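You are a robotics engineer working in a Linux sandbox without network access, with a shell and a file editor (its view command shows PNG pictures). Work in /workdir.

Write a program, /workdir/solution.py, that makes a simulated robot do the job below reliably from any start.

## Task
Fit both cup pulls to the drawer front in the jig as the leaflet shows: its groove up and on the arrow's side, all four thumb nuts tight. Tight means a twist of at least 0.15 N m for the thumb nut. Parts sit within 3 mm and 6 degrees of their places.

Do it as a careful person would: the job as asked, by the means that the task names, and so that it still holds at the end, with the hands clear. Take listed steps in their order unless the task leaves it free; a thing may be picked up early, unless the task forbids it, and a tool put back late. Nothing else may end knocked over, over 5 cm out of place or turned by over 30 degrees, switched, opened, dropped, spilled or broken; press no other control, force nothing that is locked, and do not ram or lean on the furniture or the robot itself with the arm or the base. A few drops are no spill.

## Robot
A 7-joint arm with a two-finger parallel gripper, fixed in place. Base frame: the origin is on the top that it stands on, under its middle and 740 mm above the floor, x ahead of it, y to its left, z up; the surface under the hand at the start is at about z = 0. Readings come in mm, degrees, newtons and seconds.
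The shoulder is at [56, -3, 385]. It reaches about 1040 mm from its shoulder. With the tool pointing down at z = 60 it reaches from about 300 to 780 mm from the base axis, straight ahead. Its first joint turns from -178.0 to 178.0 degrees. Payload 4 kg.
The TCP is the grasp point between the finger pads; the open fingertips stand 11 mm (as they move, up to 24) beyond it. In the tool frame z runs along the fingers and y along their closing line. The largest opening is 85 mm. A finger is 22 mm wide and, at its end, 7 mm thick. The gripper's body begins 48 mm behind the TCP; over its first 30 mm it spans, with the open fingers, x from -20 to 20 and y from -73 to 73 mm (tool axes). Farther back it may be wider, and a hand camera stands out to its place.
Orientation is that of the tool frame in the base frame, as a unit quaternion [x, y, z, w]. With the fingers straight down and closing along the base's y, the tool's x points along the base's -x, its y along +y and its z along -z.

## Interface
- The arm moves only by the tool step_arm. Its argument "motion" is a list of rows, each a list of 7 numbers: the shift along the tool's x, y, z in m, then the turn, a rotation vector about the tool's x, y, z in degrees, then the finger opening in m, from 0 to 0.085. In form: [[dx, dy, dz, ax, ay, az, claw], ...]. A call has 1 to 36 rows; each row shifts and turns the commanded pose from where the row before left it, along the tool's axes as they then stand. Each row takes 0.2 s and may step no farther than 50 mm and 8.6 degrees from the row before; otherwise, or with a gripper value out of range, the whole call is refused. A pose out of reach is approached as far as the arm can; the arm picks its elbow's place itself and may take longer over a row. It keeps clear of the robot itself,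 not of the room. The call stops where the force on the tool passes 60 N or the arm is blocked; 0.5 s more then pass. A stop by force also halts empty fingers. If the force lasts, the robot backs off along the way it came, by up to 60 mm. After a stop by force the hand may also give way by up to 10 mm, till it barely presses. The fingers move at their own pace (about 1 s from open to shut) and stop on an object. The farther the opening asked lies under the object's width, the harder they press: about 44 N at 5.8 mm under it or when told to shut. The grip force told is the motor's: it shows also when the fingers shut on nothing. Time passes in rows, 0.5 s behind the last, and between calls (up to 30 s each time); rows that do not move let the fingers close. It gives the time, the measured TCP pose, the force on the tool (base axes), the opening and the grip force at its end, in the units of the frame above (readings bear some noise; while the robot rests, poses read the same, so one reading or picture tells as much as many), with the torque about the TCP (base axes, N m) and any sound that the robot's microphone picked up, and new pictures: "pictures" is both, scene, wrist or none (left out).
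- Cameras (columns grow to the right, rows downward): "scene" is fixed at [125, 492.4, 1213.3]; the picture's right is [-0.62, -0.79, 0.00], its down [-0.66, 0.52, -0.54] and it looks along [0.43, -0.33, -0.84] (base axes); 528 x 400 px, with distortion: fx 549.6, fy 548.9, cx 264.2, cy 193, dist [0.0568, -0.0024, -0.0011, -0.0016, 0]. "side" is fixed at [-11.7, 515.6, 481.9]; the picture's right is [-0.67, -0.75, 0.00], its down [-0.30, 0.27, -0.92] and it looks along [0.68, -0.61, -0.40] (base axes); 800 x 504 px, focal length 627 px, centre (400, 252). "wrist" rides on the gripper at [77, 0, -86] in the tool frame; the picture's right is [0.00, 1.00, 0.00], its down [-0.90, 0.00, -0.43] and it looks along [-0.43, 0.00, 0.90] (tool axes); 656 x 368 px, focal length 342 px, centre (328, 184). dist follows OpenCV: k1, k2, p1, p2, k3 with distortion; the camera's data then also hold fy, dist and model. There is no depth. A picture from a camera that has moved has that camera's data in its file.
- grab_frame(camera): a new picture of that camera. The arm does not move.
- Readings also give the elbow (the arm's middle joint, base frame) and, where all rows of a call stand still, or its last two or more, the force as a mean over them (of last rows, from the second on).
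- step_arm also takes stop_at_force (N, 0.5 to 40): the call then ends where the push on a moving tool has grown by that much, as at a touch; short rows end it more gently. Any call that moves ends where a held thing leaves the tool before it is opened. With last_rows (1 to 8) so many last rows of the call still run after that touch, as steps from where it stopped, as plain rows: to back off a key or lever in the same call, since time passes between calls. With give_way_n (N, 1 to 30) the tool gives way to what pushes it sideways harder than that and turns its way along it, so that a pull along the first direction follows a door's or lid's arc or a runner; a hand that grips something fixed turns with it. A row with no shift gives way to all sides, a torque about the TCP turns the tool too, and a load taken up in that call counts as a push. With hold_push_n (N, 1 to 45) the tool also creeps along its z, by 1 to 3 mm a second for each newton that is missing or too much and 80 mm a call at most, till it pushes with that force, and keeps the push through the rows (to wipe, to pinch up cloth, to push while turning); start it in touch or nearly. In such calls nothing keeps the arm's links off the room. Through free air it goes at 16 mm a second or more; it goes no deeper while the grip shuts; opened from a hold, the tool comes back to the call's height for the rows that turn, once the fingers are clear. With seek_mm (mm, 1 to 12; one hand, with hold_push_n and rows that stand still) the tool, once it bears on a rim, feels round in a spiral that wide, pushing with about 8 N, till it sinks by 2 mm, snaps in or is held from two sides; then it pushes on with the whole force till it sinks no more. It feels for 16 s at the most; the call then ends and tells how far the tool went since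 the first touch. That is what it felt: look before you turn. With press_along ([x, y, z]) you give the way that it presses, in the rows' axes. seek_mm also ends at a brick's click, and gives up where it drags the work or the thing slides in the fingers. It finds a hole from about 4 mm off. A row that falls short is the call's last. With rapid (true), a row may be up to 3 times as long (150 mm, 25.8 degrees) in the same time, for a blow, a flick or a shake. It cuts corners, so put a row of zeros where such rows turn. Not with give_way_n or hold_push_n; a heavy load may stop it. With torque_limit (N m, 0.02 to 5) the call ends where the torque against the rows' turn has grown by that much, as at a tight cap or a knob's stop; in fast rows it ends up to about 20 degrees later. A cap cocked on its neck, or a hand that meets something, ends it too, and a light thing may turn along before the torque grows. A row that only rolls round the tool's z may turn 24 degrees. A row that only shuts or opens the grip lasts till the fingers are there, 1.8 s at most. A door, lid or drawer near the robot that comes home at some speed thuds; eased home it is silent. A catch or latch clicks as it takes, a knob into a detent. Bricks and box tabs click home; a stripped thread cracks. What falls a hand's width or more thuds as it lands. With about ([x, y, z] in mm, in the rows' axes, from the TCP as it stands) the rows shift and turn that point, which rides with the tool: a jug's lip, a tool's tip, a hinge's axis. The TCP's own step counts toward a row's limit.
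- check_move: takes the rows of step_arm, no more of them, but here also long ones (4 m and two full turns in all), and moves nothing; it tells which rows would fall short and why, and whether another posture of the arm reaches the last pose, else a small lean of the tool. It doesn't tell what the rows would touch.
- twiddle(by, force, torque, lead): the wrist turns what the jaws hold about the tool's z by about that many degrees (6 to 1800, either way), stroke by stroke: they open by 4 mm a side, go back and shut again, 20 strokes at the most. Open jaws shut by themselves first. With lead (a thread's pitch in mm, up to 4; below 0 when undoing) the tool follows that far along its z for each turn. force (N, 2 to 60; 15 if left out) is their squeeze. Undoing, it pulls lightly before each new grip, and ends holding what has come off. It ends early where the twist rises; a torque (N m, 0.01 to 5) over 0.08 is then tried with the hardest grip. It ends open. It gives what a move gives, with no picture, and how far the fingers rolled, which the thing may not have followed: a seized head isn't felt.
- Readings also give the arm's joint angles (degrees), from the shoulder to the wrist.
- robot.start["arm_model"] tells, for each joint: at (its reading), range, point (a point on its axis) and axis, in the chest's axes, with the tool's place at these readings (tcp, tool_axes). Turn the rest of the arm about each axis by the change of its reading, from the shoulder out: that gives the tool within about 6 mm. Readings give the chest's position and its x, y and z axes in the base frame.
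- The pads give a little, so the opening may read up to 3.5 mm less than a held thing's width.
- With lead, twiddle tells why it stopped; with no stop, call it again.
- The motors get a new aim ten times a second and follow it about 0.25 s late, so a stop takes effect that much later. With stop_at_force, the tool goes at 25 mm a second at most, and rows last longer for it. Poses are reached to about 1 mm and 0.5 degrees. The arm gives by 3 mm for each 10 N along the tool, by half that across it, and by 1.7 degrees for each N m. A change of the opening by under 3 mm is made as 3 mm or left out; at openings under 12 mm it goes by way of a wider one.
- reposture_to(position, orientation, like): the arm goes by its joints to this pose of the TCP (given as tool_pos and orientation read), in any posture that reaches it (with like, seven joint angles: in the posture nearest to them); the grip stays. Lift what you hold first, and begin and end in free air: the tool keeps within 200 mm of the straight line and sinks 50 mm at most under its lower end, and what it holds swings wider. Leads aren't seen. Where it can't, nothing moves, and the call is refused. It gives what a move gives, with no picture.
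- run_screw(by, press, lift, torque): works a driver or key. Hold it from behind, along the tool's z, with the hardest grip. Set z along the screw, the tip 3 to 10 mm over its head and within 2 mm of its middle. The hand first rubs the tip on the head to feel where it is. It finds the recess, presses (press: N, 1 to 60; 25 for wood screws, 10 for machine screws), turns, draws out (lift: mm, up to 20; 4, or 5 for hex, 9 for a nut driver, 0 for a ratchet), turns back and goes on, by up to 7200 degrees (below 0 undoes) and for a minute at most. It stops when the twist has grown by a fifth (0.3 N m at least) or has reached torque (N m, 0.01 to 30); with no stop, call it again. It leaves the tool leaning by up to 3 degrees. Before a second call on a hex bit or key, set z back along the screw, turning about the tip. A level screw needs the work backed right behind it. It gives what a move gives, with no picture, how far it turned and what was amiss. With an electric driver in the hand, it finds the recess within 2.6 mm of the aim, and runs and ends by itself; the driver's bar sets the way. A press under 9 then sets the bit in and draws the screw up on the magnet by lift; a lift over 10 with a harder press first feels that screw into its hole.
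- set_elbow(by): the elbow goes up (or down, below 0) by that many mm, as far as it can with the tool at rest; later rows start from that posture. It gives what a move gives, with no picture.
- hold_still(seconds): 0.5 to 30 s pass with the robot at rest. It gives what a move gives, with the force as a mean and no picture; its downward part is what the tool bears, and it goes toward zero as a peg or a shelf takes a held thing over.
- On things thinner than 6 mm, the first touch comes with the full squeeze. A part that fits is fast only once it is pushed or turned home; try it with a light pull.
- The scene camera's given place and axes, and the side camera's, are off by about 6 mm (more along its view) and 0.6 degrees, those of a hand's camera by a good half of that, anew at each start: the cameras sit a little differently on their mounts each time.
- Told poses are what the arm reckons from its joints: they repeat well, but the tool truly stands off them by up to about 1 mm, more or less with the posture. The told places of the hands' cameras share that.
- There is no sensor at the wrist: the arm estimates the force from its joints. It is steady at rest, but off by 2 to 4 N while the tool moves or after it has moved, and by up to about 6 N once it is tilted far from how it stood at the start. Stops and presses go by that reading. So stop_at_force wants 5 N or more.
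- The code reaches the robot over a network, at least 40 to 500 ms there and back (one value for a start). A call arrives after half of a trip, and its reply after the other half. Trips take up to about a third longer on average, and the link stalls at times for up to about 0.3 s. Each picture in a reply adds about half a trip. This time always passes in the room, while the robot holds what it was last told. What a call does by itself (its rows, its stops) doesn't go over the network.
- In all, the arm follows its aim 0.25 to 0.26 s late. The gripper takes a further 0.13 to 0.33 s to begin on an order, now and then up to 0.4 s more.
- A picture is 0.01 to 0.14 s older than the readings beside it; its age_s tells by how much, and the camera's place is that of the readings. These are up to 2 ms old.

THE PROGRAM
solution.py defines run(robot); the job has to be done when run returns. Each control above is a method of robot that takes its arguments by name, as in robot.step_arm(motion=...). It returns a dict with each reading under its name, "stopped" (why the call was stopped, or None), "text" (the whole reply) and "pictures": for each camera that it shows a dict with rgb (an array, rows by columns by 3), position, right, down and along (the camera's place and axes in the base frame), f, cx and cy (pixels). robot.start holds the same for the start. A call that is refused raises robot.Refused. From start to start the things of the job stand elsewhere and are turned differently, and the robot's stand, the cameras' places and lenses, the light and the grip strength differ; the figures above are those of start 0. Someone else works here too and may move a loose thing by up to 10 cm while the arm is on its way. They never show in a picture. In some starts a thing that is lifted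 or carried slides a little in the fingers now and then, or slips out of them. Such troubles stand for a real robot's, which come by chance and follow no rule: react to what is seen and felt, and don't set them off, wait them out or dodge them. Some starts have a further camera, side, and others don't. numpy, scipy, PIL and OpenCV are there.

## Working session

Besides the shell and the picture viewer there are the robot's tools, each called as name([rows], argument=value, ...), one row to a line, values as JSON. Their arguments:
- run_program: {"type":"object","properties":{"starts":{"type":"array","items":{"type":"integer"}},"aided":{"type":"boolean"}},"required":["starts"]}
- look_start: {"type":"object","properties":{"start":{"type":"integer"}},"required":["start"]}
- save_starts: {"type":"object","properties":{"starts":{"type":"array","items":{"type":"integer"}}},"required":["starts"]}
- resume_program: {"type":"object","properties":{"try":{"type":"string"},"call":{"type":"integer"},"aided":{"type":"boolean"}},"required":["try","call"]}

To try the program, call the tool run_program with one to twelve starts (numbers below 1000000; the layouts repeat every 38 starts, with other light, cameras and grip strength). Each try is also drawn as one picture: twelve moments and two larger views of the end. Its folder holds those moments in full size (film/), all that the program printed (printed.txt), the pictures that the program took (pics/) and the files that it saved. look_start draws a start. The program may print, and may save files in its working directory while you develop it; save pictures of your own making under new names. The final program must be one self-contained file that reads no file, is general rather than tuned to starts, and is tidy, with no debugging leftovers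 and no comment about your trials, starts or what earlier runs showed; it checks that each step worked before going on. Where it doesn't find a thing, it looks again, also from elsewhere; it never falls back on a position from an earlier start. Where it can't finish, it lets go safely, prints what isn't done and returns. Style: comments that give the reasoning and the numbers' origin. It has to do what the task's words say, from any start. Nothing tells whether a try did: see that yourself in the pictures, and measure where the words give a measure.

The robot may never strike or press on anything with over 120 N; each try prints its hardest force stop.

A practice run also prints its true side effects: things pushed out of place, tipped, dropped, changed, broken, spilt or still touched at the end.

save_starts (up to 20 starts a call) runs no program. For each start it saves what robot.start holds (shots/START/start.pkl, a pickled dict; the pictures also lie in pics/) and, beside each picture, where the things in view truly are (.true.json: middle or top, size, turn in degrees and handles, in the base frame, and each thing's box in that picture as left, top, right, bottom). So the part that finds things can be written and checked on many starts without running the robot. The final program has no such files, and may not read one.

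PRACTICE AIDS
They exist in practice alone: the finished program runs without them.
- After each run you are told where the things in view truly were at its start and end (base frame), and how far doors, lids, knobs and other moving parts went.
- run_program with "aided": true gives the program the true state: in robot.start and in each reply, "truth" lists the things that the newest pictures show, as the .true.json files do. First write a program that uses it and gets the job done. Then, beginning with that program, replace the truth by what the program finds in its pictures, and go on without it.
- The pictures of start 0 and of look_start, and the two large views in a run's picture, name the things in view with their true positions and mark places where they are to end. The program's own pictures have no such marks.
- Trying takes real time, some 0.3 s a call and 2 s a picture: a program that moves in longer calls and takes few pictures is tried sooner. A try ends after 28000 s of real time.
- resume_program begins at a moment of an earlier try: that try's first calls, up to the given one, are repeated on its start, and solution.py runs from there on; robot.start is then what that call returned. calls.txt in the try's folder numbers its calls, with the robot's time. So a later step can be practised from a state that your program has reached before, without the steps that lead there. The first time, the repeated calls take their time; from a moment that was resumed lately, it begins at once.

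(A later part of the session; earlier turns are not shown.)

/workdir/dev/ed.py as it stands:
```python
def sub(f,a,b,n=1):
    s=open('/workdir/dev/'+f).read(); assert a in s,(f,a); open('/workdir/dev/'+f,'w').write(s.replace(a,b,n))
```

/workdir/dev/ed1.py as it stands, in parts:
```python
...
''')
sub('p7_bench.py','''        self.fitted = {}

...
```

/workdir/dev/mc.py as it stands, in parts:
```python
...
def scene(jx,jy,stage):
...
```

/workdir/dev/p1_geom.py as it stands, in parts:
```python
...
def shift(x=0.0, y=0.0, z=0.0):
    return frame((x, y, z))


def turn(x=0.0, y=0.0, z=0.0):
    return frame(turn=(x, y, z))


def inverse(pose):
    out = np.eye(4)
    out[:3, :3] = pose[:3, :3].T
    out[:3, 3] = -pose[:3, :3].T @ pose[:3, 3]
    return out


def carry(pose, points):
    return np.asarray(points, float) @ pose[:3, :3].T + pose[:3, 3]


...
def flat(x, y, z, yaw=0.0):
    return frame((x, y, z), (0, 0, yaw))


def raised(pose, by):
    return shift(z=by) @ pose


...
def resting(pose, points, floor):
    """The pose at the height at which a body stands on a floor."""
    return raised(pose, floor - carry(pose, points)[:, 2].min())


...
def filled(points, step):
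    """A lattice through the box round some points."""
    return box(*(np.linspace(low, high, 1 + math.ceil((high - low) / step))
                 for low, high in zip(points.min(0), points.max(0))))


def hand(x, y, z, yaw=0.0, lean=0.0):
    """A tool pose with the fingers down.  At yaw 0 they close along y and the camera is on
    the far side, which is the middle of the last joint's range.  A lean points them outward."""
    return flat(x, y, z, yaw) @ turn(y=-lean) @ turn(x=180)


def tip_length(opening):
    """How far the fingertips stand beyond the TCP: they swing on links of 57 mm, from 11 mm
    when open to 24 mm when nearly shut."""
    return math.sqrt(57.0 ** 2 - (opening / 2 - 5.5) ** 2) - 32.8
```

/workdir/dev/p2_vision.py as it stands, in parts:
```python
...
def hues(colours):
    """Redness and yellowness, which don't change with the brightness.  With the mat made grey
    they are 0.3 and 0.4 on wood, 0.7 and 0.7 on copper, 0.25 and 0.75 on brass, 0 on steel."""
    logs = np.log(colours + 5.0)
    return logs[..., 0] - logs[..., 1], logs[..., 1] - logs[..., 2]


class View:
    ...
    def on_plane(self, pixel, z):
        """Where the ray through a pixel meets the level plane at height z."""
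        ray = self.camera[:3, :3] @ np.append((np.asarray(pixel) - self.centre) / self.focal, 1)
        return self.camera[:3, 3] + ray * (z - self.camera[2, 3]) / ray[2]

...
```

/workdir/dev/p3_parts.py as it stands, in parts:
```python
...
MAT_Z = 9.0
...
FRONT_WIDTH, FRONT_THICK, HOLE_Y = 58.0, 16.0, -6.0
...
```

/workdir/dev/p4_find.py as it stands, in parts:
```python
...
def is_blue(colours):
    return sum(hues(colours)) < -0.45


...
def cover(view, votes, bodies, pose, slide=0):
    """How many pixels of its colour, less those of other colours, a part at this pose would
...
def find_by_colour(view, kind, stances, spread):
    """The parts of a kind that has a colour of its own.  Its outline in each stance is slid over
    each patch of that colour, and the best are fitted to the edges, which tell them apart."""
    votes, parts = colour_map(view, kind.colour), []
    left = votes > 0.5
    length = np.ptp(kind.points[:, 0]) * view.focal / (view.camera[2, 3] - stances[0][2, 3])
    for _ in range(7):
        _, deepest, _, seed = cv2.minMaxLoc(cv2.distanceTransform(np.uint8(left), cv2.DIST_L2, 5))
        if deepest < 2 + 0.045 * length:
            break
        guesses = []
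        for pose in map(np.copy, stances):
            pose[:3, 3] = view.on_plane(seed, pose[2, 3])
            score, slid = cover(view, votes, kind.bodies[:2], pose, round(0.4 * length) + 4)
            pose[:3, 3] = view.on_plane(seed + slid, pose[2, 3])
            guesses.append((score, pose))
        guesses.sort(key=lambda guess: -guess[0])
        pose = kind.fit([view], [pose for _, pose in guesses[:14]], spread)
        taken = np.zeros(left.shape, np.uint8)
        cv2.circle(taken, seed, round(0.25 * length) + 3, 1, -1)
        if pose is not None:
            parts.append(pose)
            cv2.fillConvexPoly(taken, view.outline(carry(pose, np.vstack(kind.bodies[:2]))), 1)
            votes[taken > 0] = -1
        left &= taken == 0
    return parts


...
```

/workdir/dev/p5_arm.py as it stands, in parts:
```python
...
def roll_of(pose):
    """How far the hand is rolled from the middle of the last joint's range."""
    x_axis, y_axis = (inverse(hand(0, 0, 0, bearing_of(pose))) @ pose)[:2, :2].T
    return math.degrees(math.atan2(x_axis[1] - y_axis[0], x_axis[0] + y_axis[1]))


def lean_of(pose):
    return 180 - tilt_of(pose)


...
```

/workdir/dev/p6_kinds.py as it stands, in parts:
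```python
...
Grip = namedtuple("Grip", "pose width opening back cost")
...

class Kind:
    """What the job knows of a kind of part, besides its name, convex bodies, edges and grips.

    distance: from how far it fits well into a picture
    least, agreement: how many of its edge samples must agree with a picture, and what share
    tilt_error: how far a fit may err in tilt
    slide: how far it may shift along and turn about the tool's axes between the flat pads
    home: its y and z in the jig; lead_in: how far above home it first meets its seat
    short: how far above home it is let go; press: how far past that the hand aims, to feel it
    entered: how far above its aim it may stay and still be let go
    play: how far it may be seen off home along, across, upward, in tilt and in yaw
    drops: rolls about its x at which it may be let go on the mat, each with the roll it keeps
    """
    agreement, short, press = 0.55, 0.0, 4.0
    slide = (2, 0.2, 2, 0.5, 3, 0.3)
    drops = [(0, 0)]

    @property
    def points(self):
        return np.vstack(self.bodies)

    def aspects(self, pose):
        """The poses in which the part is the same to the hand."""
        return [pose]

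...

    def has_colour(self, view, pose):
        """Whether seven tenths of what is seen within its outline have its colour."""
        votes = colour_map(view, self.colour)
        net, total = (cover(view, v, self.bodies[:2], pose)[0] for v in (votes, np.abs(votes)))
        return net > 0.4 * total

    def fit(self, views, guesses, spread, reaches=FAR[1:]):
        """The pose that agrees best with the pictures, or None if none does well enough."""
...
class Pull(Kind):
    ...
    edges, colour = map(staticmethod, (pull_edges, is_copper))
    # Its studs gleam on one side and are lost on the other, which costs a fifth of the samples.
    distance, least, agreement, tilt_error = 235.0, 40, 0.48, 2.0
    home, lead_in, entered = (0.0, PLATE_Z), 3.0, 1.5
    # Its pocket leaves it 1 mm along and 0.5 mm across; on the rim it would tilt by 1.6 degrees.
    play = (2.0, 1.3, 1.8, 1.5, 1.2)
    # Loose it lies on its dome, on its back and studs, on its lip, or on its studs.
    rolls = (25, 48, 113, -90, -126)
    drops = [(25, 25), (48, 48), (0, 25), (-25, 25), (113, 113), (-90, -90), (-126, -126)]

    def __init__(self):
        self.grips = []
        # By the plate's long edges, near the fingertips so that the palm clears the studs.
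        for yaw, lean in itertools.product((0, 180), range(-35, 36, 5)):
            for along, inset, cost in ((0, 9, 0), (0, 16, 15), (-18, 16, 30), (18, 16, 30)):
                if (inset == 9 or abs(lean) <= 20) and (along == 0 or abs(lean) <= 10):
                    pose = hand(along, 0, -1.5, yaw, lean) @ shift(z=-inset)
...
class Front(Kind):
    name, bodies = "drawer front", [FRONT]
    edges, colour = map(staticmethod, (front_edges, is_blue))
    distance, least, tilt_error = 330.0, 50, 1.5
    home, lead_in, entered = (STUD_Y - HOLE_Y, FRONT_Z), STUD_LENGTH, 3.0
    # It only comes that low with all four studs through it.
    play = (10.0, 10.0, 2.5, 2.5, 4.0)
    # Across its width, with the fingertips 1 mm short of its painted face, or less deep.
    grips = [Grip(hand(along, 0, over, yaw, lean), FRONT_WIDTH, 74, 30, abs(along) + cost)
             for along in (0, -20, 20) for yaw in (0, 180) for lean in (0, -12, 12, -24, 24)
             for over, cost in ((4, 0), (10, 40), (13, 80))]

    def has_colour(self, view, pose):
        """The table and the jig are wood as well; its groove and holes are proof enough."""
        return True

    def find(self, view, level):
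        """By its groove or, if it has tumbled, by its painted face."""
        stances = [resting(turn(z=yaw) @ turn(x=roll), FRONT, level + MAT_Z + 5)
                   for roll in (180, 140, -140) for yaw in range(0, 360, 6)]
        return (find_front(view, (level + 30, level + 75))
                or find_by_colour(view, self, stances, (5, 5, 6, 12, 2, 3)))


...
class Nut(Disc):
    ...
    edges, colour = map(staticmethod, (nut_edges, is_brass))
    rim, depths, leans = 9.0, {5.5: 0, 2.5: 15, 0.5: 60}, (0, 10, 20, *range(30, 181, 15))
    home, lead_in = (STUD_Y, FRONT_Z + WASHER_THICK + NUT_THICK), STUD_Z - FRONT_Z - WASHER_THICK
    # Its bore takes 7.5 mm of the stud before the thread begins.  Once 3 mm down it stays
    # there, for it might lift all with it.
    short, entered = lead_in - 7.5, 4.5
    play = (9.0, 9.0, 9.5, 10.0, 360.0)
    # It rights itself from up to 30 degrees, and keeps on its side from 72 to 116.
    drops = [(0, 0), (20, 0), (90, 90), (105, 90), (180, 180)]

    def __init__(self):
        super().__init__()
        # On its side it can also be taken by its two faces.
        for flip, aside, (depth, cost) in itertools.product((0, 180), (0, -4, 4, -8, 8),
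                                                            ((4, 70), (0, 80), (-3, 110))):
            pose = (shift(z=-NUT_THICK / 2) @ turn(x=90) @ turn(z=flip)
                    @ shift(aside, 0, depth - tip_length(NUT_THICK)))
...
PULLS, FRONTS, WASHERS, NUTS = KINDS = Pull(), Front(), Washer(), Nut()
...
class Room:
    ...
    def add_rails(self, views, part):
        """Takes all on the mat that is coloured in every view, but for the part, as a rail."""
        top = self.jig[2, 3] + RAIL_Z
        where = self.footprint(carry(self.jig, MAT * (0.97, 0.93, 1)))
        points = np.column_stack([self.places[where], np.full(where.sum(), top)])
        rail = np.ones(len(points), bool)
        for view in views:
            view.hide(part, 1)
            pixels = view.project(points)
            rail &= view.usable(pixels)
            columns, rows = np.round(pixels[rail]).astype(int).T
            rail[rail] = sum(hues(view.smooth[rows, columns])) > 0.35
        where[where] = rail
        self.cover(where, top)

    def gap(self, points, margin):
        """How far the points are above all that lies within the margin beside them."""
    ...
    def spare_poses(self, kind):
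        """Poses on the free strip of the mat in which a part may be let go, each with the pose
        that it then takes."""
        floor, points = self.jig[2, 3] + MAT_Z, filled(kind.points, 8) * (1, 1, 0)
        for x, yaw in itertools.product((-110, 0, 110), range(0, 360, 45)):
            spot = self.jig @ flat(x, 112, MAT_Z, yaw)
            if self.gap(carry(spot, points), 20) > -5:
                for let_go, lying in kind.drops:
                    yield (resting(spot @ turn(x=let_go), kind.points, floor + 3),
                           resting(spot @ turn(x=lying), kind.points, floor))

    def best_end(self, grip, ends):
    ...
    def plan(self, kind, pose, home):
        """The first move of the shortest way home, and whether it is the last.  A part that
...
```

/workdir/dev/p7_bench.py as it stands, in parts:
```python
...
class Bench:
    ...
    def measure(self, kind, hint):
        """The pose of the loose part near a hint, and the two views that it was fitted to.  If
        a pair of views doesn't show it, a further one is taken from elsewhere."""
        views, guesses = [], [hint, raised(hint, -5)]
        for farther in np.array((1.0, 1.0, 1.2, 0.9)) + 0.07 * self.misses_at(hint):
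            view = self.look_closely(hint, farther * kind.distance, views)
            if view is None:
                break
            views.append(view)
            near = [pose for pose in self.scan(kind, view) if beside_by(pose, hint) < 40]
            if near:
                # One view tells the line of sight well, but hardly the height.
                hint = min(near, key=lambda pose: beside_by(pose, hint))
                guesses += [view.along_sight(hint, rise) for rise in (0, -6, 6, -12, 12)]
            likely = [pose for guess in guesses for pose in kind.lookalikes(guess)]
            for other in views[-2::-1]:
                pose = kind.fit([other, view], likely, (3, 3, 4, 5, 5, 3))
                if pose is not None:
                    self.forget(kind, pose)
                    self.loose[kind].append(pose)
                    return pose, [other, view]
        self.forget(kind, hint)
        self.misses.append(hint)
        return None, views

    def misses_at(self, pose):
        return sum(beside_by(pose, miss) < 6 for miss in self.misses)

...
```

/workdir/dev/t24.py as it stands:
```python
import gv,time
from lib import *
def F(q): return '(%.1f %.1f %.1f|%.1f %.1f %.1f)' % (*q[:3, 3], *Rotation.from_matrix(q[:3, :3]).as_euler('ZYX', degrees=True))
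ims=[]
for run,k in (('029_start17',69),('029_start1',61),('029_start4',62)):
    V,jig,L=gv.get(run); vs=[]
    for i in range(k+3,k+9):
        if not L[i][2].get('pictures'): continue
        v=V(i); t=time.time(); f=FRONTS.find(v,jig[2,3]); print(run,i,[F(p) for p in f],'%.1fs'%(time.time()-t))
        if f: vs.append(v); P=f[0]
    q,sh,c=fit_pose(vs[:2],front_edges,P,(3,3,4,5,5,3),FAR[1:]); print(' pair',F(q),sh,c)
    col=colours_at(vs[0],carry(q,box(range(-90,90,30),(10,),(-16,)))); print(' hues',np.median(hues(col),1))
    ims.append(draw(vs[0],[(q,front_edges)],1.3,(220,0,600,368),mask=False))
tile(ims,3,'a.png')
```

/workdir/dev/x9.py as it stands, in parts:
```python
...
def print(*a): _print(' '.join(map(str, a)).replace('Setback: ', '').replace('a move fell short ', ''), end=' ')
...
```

View /workdir/v/a.png

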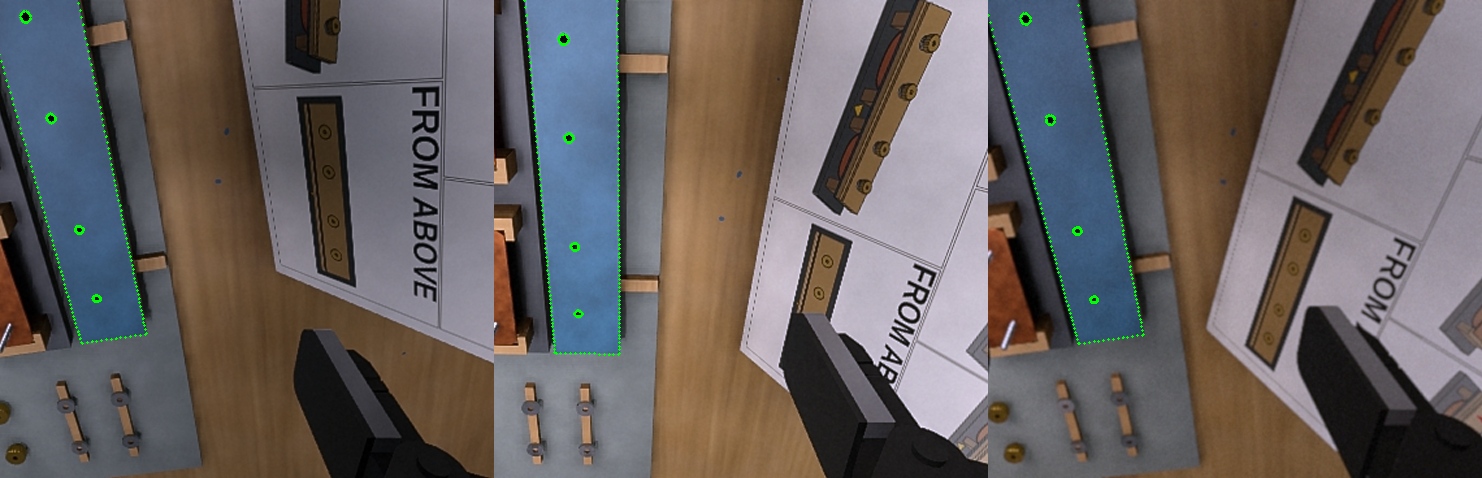

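```bash
cd /workdir/dev; cat > /tmp/e.py <<'E'
from ed import sub
sub('p4_find.py','sum(hues(colours)) < -0.45','sum(hues(colours)) < -0.35')
sub('p4_find.py','''    length = np.ptp(kind.points[:, 0]) * view.focal / (view.camera[2, 3] - stances[0][2, 3])
    for _ in range(7):
''','''    length = np.ptp(kind.points[:, 0]) * view.focal / (view.camera[2, 3] - stances[0][2, 3])

    def slid(pose, pixel):
        pose = shift(*view.on_plane(pixel, pose[2, 3]) - pose[:3, 3]) @ pose
        score, by = cover(view, votes, kind.bodies[:2], pose, round(0.4 * length) + 4)
        return score, shift(*view.on_plane(pixel + by, pose[2, 3]) - pose[:3, 3]) @ pose, pixel + by

    for _ in range(7):
''')
sub('p4_find.py','''        guesses = []
        for pose in map(np.copy, stances):
            pose[:3, 3] = view.on_plane(seed, pose[2, 3])
            score, slid = cover(view, votes, kind.bodies[:2], pose, round(0.4 * length) + 4)
            pose[:3, 3] = view.on_plane(seed + slid, pose[2, 3])
            guesses.append((score, pose))
        guesses.sort(key=lambda guess: -guess[0])
        pose = kind.fit([view], [pose for _, pose in guesses[:14]], spread)
''','''        best = sorted((slid(pose, seed) for pose in stances), key=lambda guess: -guess[0])[:14]
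        # An outline changes as it is slid, so the best are slid once more.
        pose = kind.fit([view], [slid(pose, pixel)[1] for _, pose, pixel in best], spread)
''')
sub('p6_kinds.py','''    drops: rolls about its x at which it may be let go on the mat, each with the roll it keeps
''','''    drops: turns at which it may be let go on the mat, each with the turn that it then keeps
''')
sub('p6_kinds.py','''    drops = [(0, 0)]
''','''    drops = rolled((0, 0))
''')
sub('p6_kinds.py','''class Kind:''','''def rolled(*pairs):
    return [(turn(x=first), turn(x=second)) for first, second in pairs]


class Kind:''')
sub('p6_kinds.py','drops = [(25, 25), (48, 48), (0, 25), (-25, 25), (113, 113), (-90, -90), (-126, -126)]','drops = rolled((25, 25), (48, 48), (0, 25), (-25, 25), (113, 113), (-90, -90), (-126, -126))')
sub('p6_kinds.py','drops = [(0, 0), (20, 0), (90, 90), (105, 90), (180, 180)]','drops = rolled((0, 0), (20, 0), (90, 90), (105, 90), (180, 180))')
s=open('p6_kinds.py').read()
a=s.index("    # Across its width, with the fingertips 1 mm short"); b=s.index("    def has_colour(self, view, pose):\n        \"\"\"The table and")
sub('p6_kinds.py',s[a:b],'''    # No one grip turns it over; for that it is stood on its end and taken from the other side.
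    drops = [*rolled((0, 0), (180, 180)), *((turn(y=pitch),) * 2 for pitch in (90, -90))]

    def __init__(self):
        self.grips = []
        for face, yaw in itertools.product((shift(), shift(z=-FRONT_THICK) @ turn(x=180)),
                                           (0, 180)):
            # Across its width, with the fingertips 1 mm short of the other face; in a tight
            # spot less deep and less open.
            for along, lean, (over, opening, cost) in itertools.product(
                    (0, -20, 20), (0, -12, 12, -24, 24), ((4, 74, 0), (4, 66, 20), (11, 66, 50))):
                self.grips.append(Grip(face @ hand(along, 0, over, yaw, lean), FRONT_WIDTH,
                                       opening, 30, abs(along) + cost))
            # Leaning half of a quarter turn, with the camera away from it.
            pose = face @ hand(0, 0, -6.5, yaw, 45) @ shift(z=-tip_length(FRONT_WIDTH))
            self.grips.append(Grip(pose, FRONT_WIDTH, 74, 45, 60))

''')
sub('p6_kinds.py','''    distance, least, tilt_error = 330.0, 50, 1.5
''','''    # Its long edges alone, which agree wherever it lies along them, are 0.6 of the samples.
    distance, least, agreement, tilt_error = 330.0, 50, 0.7, 1.5
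''')
sub('p6_kinds.py','''        floor, points = self.jig[2, 3] + MAT_Z, filled(kind.points, 8) * (1, 1, 0)
        for x, yaw in itertools.product((-110, 0, 110), range(0, 360, 45)):
            spot = self.jig @ flat(x, 112, MAT_Z, yaw)
            if self.gap(carry(spot, points), 20) > -5:
                for let_go, lying in kind.drops:
                    yield (resting(spot @ turn(x=let_go), kind.points, floor + 3),
                           resting(spot @ turn(x=lying), kind.points, floor))
''','''        floor, points = self.jig[2, 3] + MAT_Z, filled(kind.points, 8)
        for x, yaw, (let_go, lying) in itertools.product((-110, 0, 110), range(0, 360, 45),
                                                         kind.drops):
            spot = self.jig @ flat(x, 112, MAT_Z, yaw)
            if self.gap(carry(spot, carry(lying, points) * (1, 1, 0)), 20) > -5:
                yield (resting(spot @ let_go, kind.points, floor + 3),
                       resting(spot @ lying, kind.points, floor))
''')
sub('p6_kinds.py','rail = np.ones(len(points), bool)','rail = np.full(len(points), bool(views))')
sub('p7_bench.py','''        views, guesses = [], [hint, raised(hint, -5)]
''','''        # The front stands on its end only as it was set down, and is hardly seen from above.
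        if kind is FRONTS and abs(hint[2, 0]) > 0.99 and not self.misses_at(hint):
            return hint, []
        views, guesses = [], [hint, raised(hint, -5)]
''')
E
PYTHONPATH=.:$PYTHONPATH python /tmp/e.py; python t24.py 2>&1 | grep -v hues | cut -c1-90; cat > t25.py <<'E'
from mc import *
def F(q): return '(%.0f %.0f %.0f|x%s z%s)' % (*q[:3, 3], q[:3,0].round(1), q[:3,2].round(1))
for jx,jy in itertools.product((600,650),(-90,10,60)):
    jig,room=scene(jx,jy,2); pose=jig@flat(0,-75,19)@turn(x=180); home=FRONT_PLACE.pose(jig); print(jx,jy)
    for k in range(5):
        t=time.time(); w=room.plan(FRONTS,pose,home)
        if w is None: print('  NONE'); break
        part,g,end,last=w; print('  cost',g.cost,'lean %.0f roll %.0f ->'%(lean_of(part@g.pose),roll_of(part@g.pose)),F(inverse(jig)@end),'lean %.0f roll %.0f %.1fs'%(lean_of(end@g.pose),roll_of(end@g.pose),time.time()-t))
        if last: break
        pose=raised(end,-3)
E
python t25.py
```

```text
029_start17 72 ['(651.3 -173.3 19.2|-0.3 -0.1 179.9)'] 2.8s
029_start17 73 ['(651.1 -173.2 19.6|-0.3 -0.1 179.8)'] 3.0s
029_start17 74 ['(650.9 -173.0 20.6|-0.2 0.4 179.1)'] 2.5s
029_start17 77 ['(651.1 -173.1 19.0|-0.3 -0.0 -179.4)'] 2.4s
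 pair (651.2 -173.4 19.3|-0.3 -0.0 179.8) 1.0 477
029_start1 64 ['(649.1 -65.3 19.9|0.3 -0.2 -179.3)'] 3.1s
029_start1 65 [] 4.8s
029_start1 66 ['(648.8 -65.4 19.2|0.4 -0.1 -178.6)'] 2.4s
029_start1 69 ['(648.7 -65.3 19.7|0.3 -0.1 -179.0)'] 2.4s
 pair (648.9 -65.3 19.2|0.4 -0.0 -179.1) 1.0 522
029_start4 65 ['(600.6 -166.2 18.8|0.5 0.0 -179.8)'] 3.3s
029_start4 66 ['(600.8 -166.2 19.0|0.5 0.1 179.9)'] 3.3s
029_start4 67 ['(599.9 -166.5 18.4|0.4 0.2 -179.1)'] 2.8s
029_start4 70 ['(600.6 -166.2 18.7|0.4 0.0 -179.6)'] 2.6s
 pair (600.7 -166.3 18.8|0.5 0.1 179.9) 1.0 460
600 -90
  cost 50 lean 0 roll -17 -> (0 112 12|x[1. 0. 0.] z[ 0. -0. -1.]) lean 0 roll 2 0.7s
  cost 60 lean 45 roll 2 -> (-110 112 162|x[ 0.  0. -1.] z[0. 1. 0.]) lean 45 roll 90 0.4s
  cost 60 lean 45 roll -86 -> (0 0 70|x[1. 0. 0.] z[0. 0. 1.]) lean 45 roll -10 0.0s
600 10
  cost 50 lean 0 roll -7 -> (0 112 12|x[1. 0. 0.] z[ 0. -0. -1.]) lean 0 roll 13 0.7s
  cost 60 lean 45 roll 13 -> (-110 112 162|x[ 0.  0. -1.] z[0. 1. 0.]) lean 45 roll 103 0.4s
  cost 60 lean 45 roll -73 -> (0 0 70|x[1. 0. 0.] z[0. 0. 1.]) lean 45 roll 1 0.0s
600 60
  cost 50 lean 0 roll -2 -> (0 112 12|x[1. 0. 0.] z[ 0. -0. -1.]) lean 0 roll 18 0.7s
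  cost 60 lean 45 roll 18 -> (-110 112 162|x[ 0.  0. -1.] z[0. 1. 0.]) lean 45 roll 109 0.4s
  cost 60 lean 45 roll -67 -> (0 0 70|x[1. 0. 0.] z[0. 0. 1.]) lean 45 roll 7 0.0s
650 -90
  cost 50 lean 0 roll -16 -> (0 112 12|x[1. 0. 0.] z[ 0. -0. -1.]) lean 0 roll 2 0.6s
  cost 60 lean 45 roll 2 -> (-110 112 162|x[ 0.  0. -1.] z[0. 1. 0.]) lean 45 roll 90 0.4s
  cost 60 lean 45 roll -87 -> (0 0 70|x[1. 0. 0.] z[0. 0. 1.]) lean 45 roll -9 0.0s
650 10
  cost 50 lean 0 roll -6 -> (0 112 12|x[1. 0. 0.] z[ 0. -0. -1.]) lean 0 roll 12 0.6s
  cost 60 lean 45 roll 12 -> (-110 112 162|x[ 0.  0. -1.] z[0. 1. 0.]) lean 45 roll 102 0.3s
  cost 60 lean 45 roll -75 -> (0 0 70|x[1. 0. 0.] z[0. 0. 1.]) lean 45 roll 1 0.0s
650 60
  cost 50 lean 0 roll -1 -> (0 112 12|x[1. 0. 0.] z[ 0. -0. -1.]) lean 0 roll 16 0.6s
  cost 60 lean 45 roll 17 -> (-110 112 162|x[ 0.  0. -1.] z[0. 1. 0.]) lean 45 roll 107 0.3s
  cost 60 lean 45 roll -70 -> (0 0 70|x[1. 0. 0.] z[0. 0. 1.]) lean 45 roll 6 0.0s
```

```bash
cd /workdir/dev; ls; cat mk.sh; wc -l p*.py; cat x9.py x11.py xl.py
```

```text
a1.py
a2.py
a3.py
a4.py
a5.py
a6.py
a7.py
a8.py
b1.py
b2.py
base.py
c1.py
c2.py
c3.py
c4.py
cal.pkl
cal.py
cl.py
cl2.py
data.py
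dd.py
e1.py
e2.py
e3.py
ed.py
ed1.py
gv.py
h1.py
h2.py
h3.py
h4.py
h5.py
h6.py
hs.py
hue.py
hue2.py
jl.py
lastv.py
lib.py
mc.py
mc2.py
mk.sh
mont.py
mv.py
old
oor.py
ortho.py
p1_geom.py
p2_vision.py
p3_parts.py
p4_find.py
p5_arm.py
p6_kinds.py
p7_bench.py
p8_job.py
pl.py
ps2.py
ps3.py
pset.py
rb.py
rp.py
sk.py
sl.py
sl2.py
st.py
st2.py
st3.py
st4.py
t1.py
t10.py
t11.py
t12.py
t13.py
t2.py
t20.py
t21.py
t22.py
t23.py
t24.py
t25.py
t3.py
t4.py
t5.py
t6.py
t7.py
t8.py
t9.py
tw.py
tw2.py
v1.py
w2.py
ws.py
x1.py
x10.py
x11.py
x2.py
x3.py
x4.py
x5.py
x6.py
x7.py
x8.py
x9.py
xh.py
xl.py
#!/bin/bash
# usage: mk.sh experiment.py  -> solution.py = parts + experiment
cd /workdir/dev; cat p[0-9]*_*.py $@ > ../solution.py; python -m py_compile ../solution.py
  109 p1_geom.py
  293 p2_vision.py
  108 p3_parts.py
  212 p4_find.py
  163 p5_arm.py
  381 p6_kinds.py
  276 p7_bench.py
  326 p8_job.py
   20 pl.py
   30 ps2.py
   15 ps3.py
   17 pset.py
 1950 total

import random as _random
_run9 = run
class _Dropper:
    """dev only: emulates slips at a random way along the carry"""
    def __init__(self, robot, kinds, most):
        self._r = robot; self.start = robot.start; self.Refused = robot.Refused
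        self.rnd = _random.Random(int(sum(robot.start['pictures']['wrist']['rgb'][::7, ::7, 0].ravel().astype(int))) + SALT)
        self.left = None; self.job = None; self.count = Counter(); self.kinds = kinds; self.most = most
    def __getattr__(self, name): return getattr(self._r, name)
    def step_arm(self, motion, **kw):
        held = self.job.bench.held
        if not held: self.left = None
        elif self.left is None:
            n = len(self.job.bench.fitted); self.left = 1e9
            if self.rnd.random() < self.kinds[held.kind.name] and self.count[n] < self.most:
                self.left = self.rnd.uniform(*SPAN); self.n = n
        if held and 'stop_at_force' not in kw and 'hold_push_n' not in kw:
            for k, row in enumerate(motion):
                self.left -= 1000 * np.linalg.norm(row[:3])
                if self.left < 0 and np.linalg.norm(row[:3]) > 0.008:
                    self.count[self.n] += 1; self.left = 1e9
                    rows = [list(r) for r in motion[:k + 2]]
                    for r in rows[max(k - 1, 0):]: r[6] = min((held.grip.width + 14) / 1000, 0.085)
                    self._r.step_arm(motion=rows, pictures='none')
                    r = dict(self._r.step_arm(motion=[[0.0] * 7] * 2, pictures='none'))
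                    r['stopped'] = 'DROP ' + held.kind.name[-4:]
                    return r
        return self._r.step_arm(motion=motion, **kw)
SALT = 0; SPAN = (30, 260)
DROPS = {'pull': 0.7, 'drawer front': 0.7, 'washer': 0.0, 'thumb nut': 0.8}
def _no_twist(self, place): self.tight.add(place)
Job.tighten = _no_twist
_init = Job.__init__
def _init9(self, robot):
    _init(self, robot); robot.job = self
Job.__init__ = _init9
_print = print
def print(*a): _print(' '.join(map(str, a)).replace('Setback: ', '').replace('a move fell short ', ''), end=' ')
def run(robot): _run9(_Dropper(robot, DROPS, 1))

DROPS.update({'pull': 0.0, 'drawer front': 1.0}); SPAN = (105, 215); TRIES = 3
def _steps(self):
    for place in PLACES[:3]:
        if place not in self.bench.fitted: yield self.fit_part, place
Job.steps_left = _steps


import pickle as _pickle
_run = run
_trace = None
def _t(*a):
    _trace.write('#%d ' % _Logged.n + ' '.join(map(str, a)) + '\n'); _trace.flush()
def _F(p, J=None):
    if p is None: return 'None'
    q = p if J is None else inverse(J) @ p
    return '(%.1f %.1f %.1f|%.1f %.1f %.1f)' % (*q[:3, 3], *Rotation.from_matrix(q[:3, :3]).as_euler('ZYX', degrees=True))
def _truth(p, kind):
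    T = [t for t in _Logged.last.get('truth', []) if kind.name.split()[-1] in t['name'] and 'jig' not in t['name']]
    if not T or p is None: return ''
    t = min(T, key=lambda t: np.linalg.norm(np.array(t['centre'][:2]) - p[:2, 3]))
    return 'true %d %d %d y%d t%d' % (*t['centre'], t['yaw'], t['tilt'])
def _wrap(cls, name, after):
    f = getattr(cls, name)
    def g(self, *a, **k):
        pre = getattr(getattr(self, 'bench', self), 'held', None)
        out = f(self, *a, **k); after(self, a, out, pre); return out
    setattr(cls, name, g)
_wrap(Bench, 'calibrate', lambda s, a, o, p: _t('jig', _F(s.jig), 'mount', _F(s.mount, NOMINAL_MOUNT)))
_wrap(Bench, 'survey', lambda s, a, o, p: _t('survey', [len(v) for v in s.loose.values()], len(s.rests)))
_wrap(Bench, 'measure', lambda s, a, o, p: _t('measure', a[0].name.split()[-1], _F(o[0]), _truth(o[0], a[0]) if o[0] is not None else 'hint ' + _F(a[1])))
_wrap(Bench, 'sits', lambda s, a, o, p: beside_by(a[1], a[0].pose(s.jig)) > 20 or _t(' sits', o, _F(a[1], a[0].pose(s.jig))))
_wrap(Room, 'plan', lambda s, a, o, p: (o and o[3]) or _t(' plan', o and ('park', _F(o[2], s.jig))))
_wrap(Bench, 'follow_jig', lambda s, a, o, p: _t('jig', _F(s.jig)))
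_wrap(Job, 'take', lambda s, a, o, p: _t(' took', 'lean %.0f roll %.0f' % (lean_of(s.arm.pose), roll_of(s.arm.pose)), 'w', s.arm.width, 'cost', a[3].cost))
_wrap(Job, 'check_hold', lambda s, a, o, p: s.bench.held is p or _t(' SLID', _F(inverse(s.bench.held.tool) @ p.tool)))
_wrap(Job, 'seat_of', lambda s, a, o, p: _t(' seat', _F(o, a[0].pose(s.bench.jig))))
_wrap(Job, 'rub', lambda s, a, o, p: _t(' rub', o))
_wrap(Job, 'insert', lambda s, a, o, p: _t(' in', _F(s.arm.pose @ inverse(s.bench.held.tool), a[0].pose(s.bench.jig))))
_sinit = Setback.__init__
def _si(self, text): _sinit(self, text); _t('SETBACK', text.split('; the comm')[0])
Setback.__init__ = _si
class _Logged:
    n = -1; last = {}
    def __init__(self, robot):
        self._r = robot; self.start = robot.start; self.Refused = robot.Refused
        self._f = open('log.pkl', 'wb'); self._put('start', {}, robot.start)
    def _put(self, name, kw, r):
        r = dict(r); _Logged.n += 1
        if r.get('pictures'):
            _Logged.last = r
            r['pictures'] = {c: {**p, 'rgb': cv2.imencode('.png', np.ascontiguousarray(p['rgb'][..., :3]))[1]} for c, p in r['pictures'].items() if c == 'wrist'}
        if name == 'twiddle': _t(' twiddle', r.get('fingers rolled'), r.get('stopped'))
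        if r.get('heard'): _t(' heard', r['heard'])
        _pickle.dump((name, kw, r), self._f); self._f.flush()
    def __getattr__(self, name):
        def call(**kw):
            try: r = getattr(self._r, name)(**kw)
            except self.Refused as e:
                self._put(name, kw, {'refused': str(e)}); raise
            self._put(name, kw, r); return r
        return call
def run(robot):
    global _trace
    _trace = open('trace.txt', 'w')
    _run(_Logged(robot))
```

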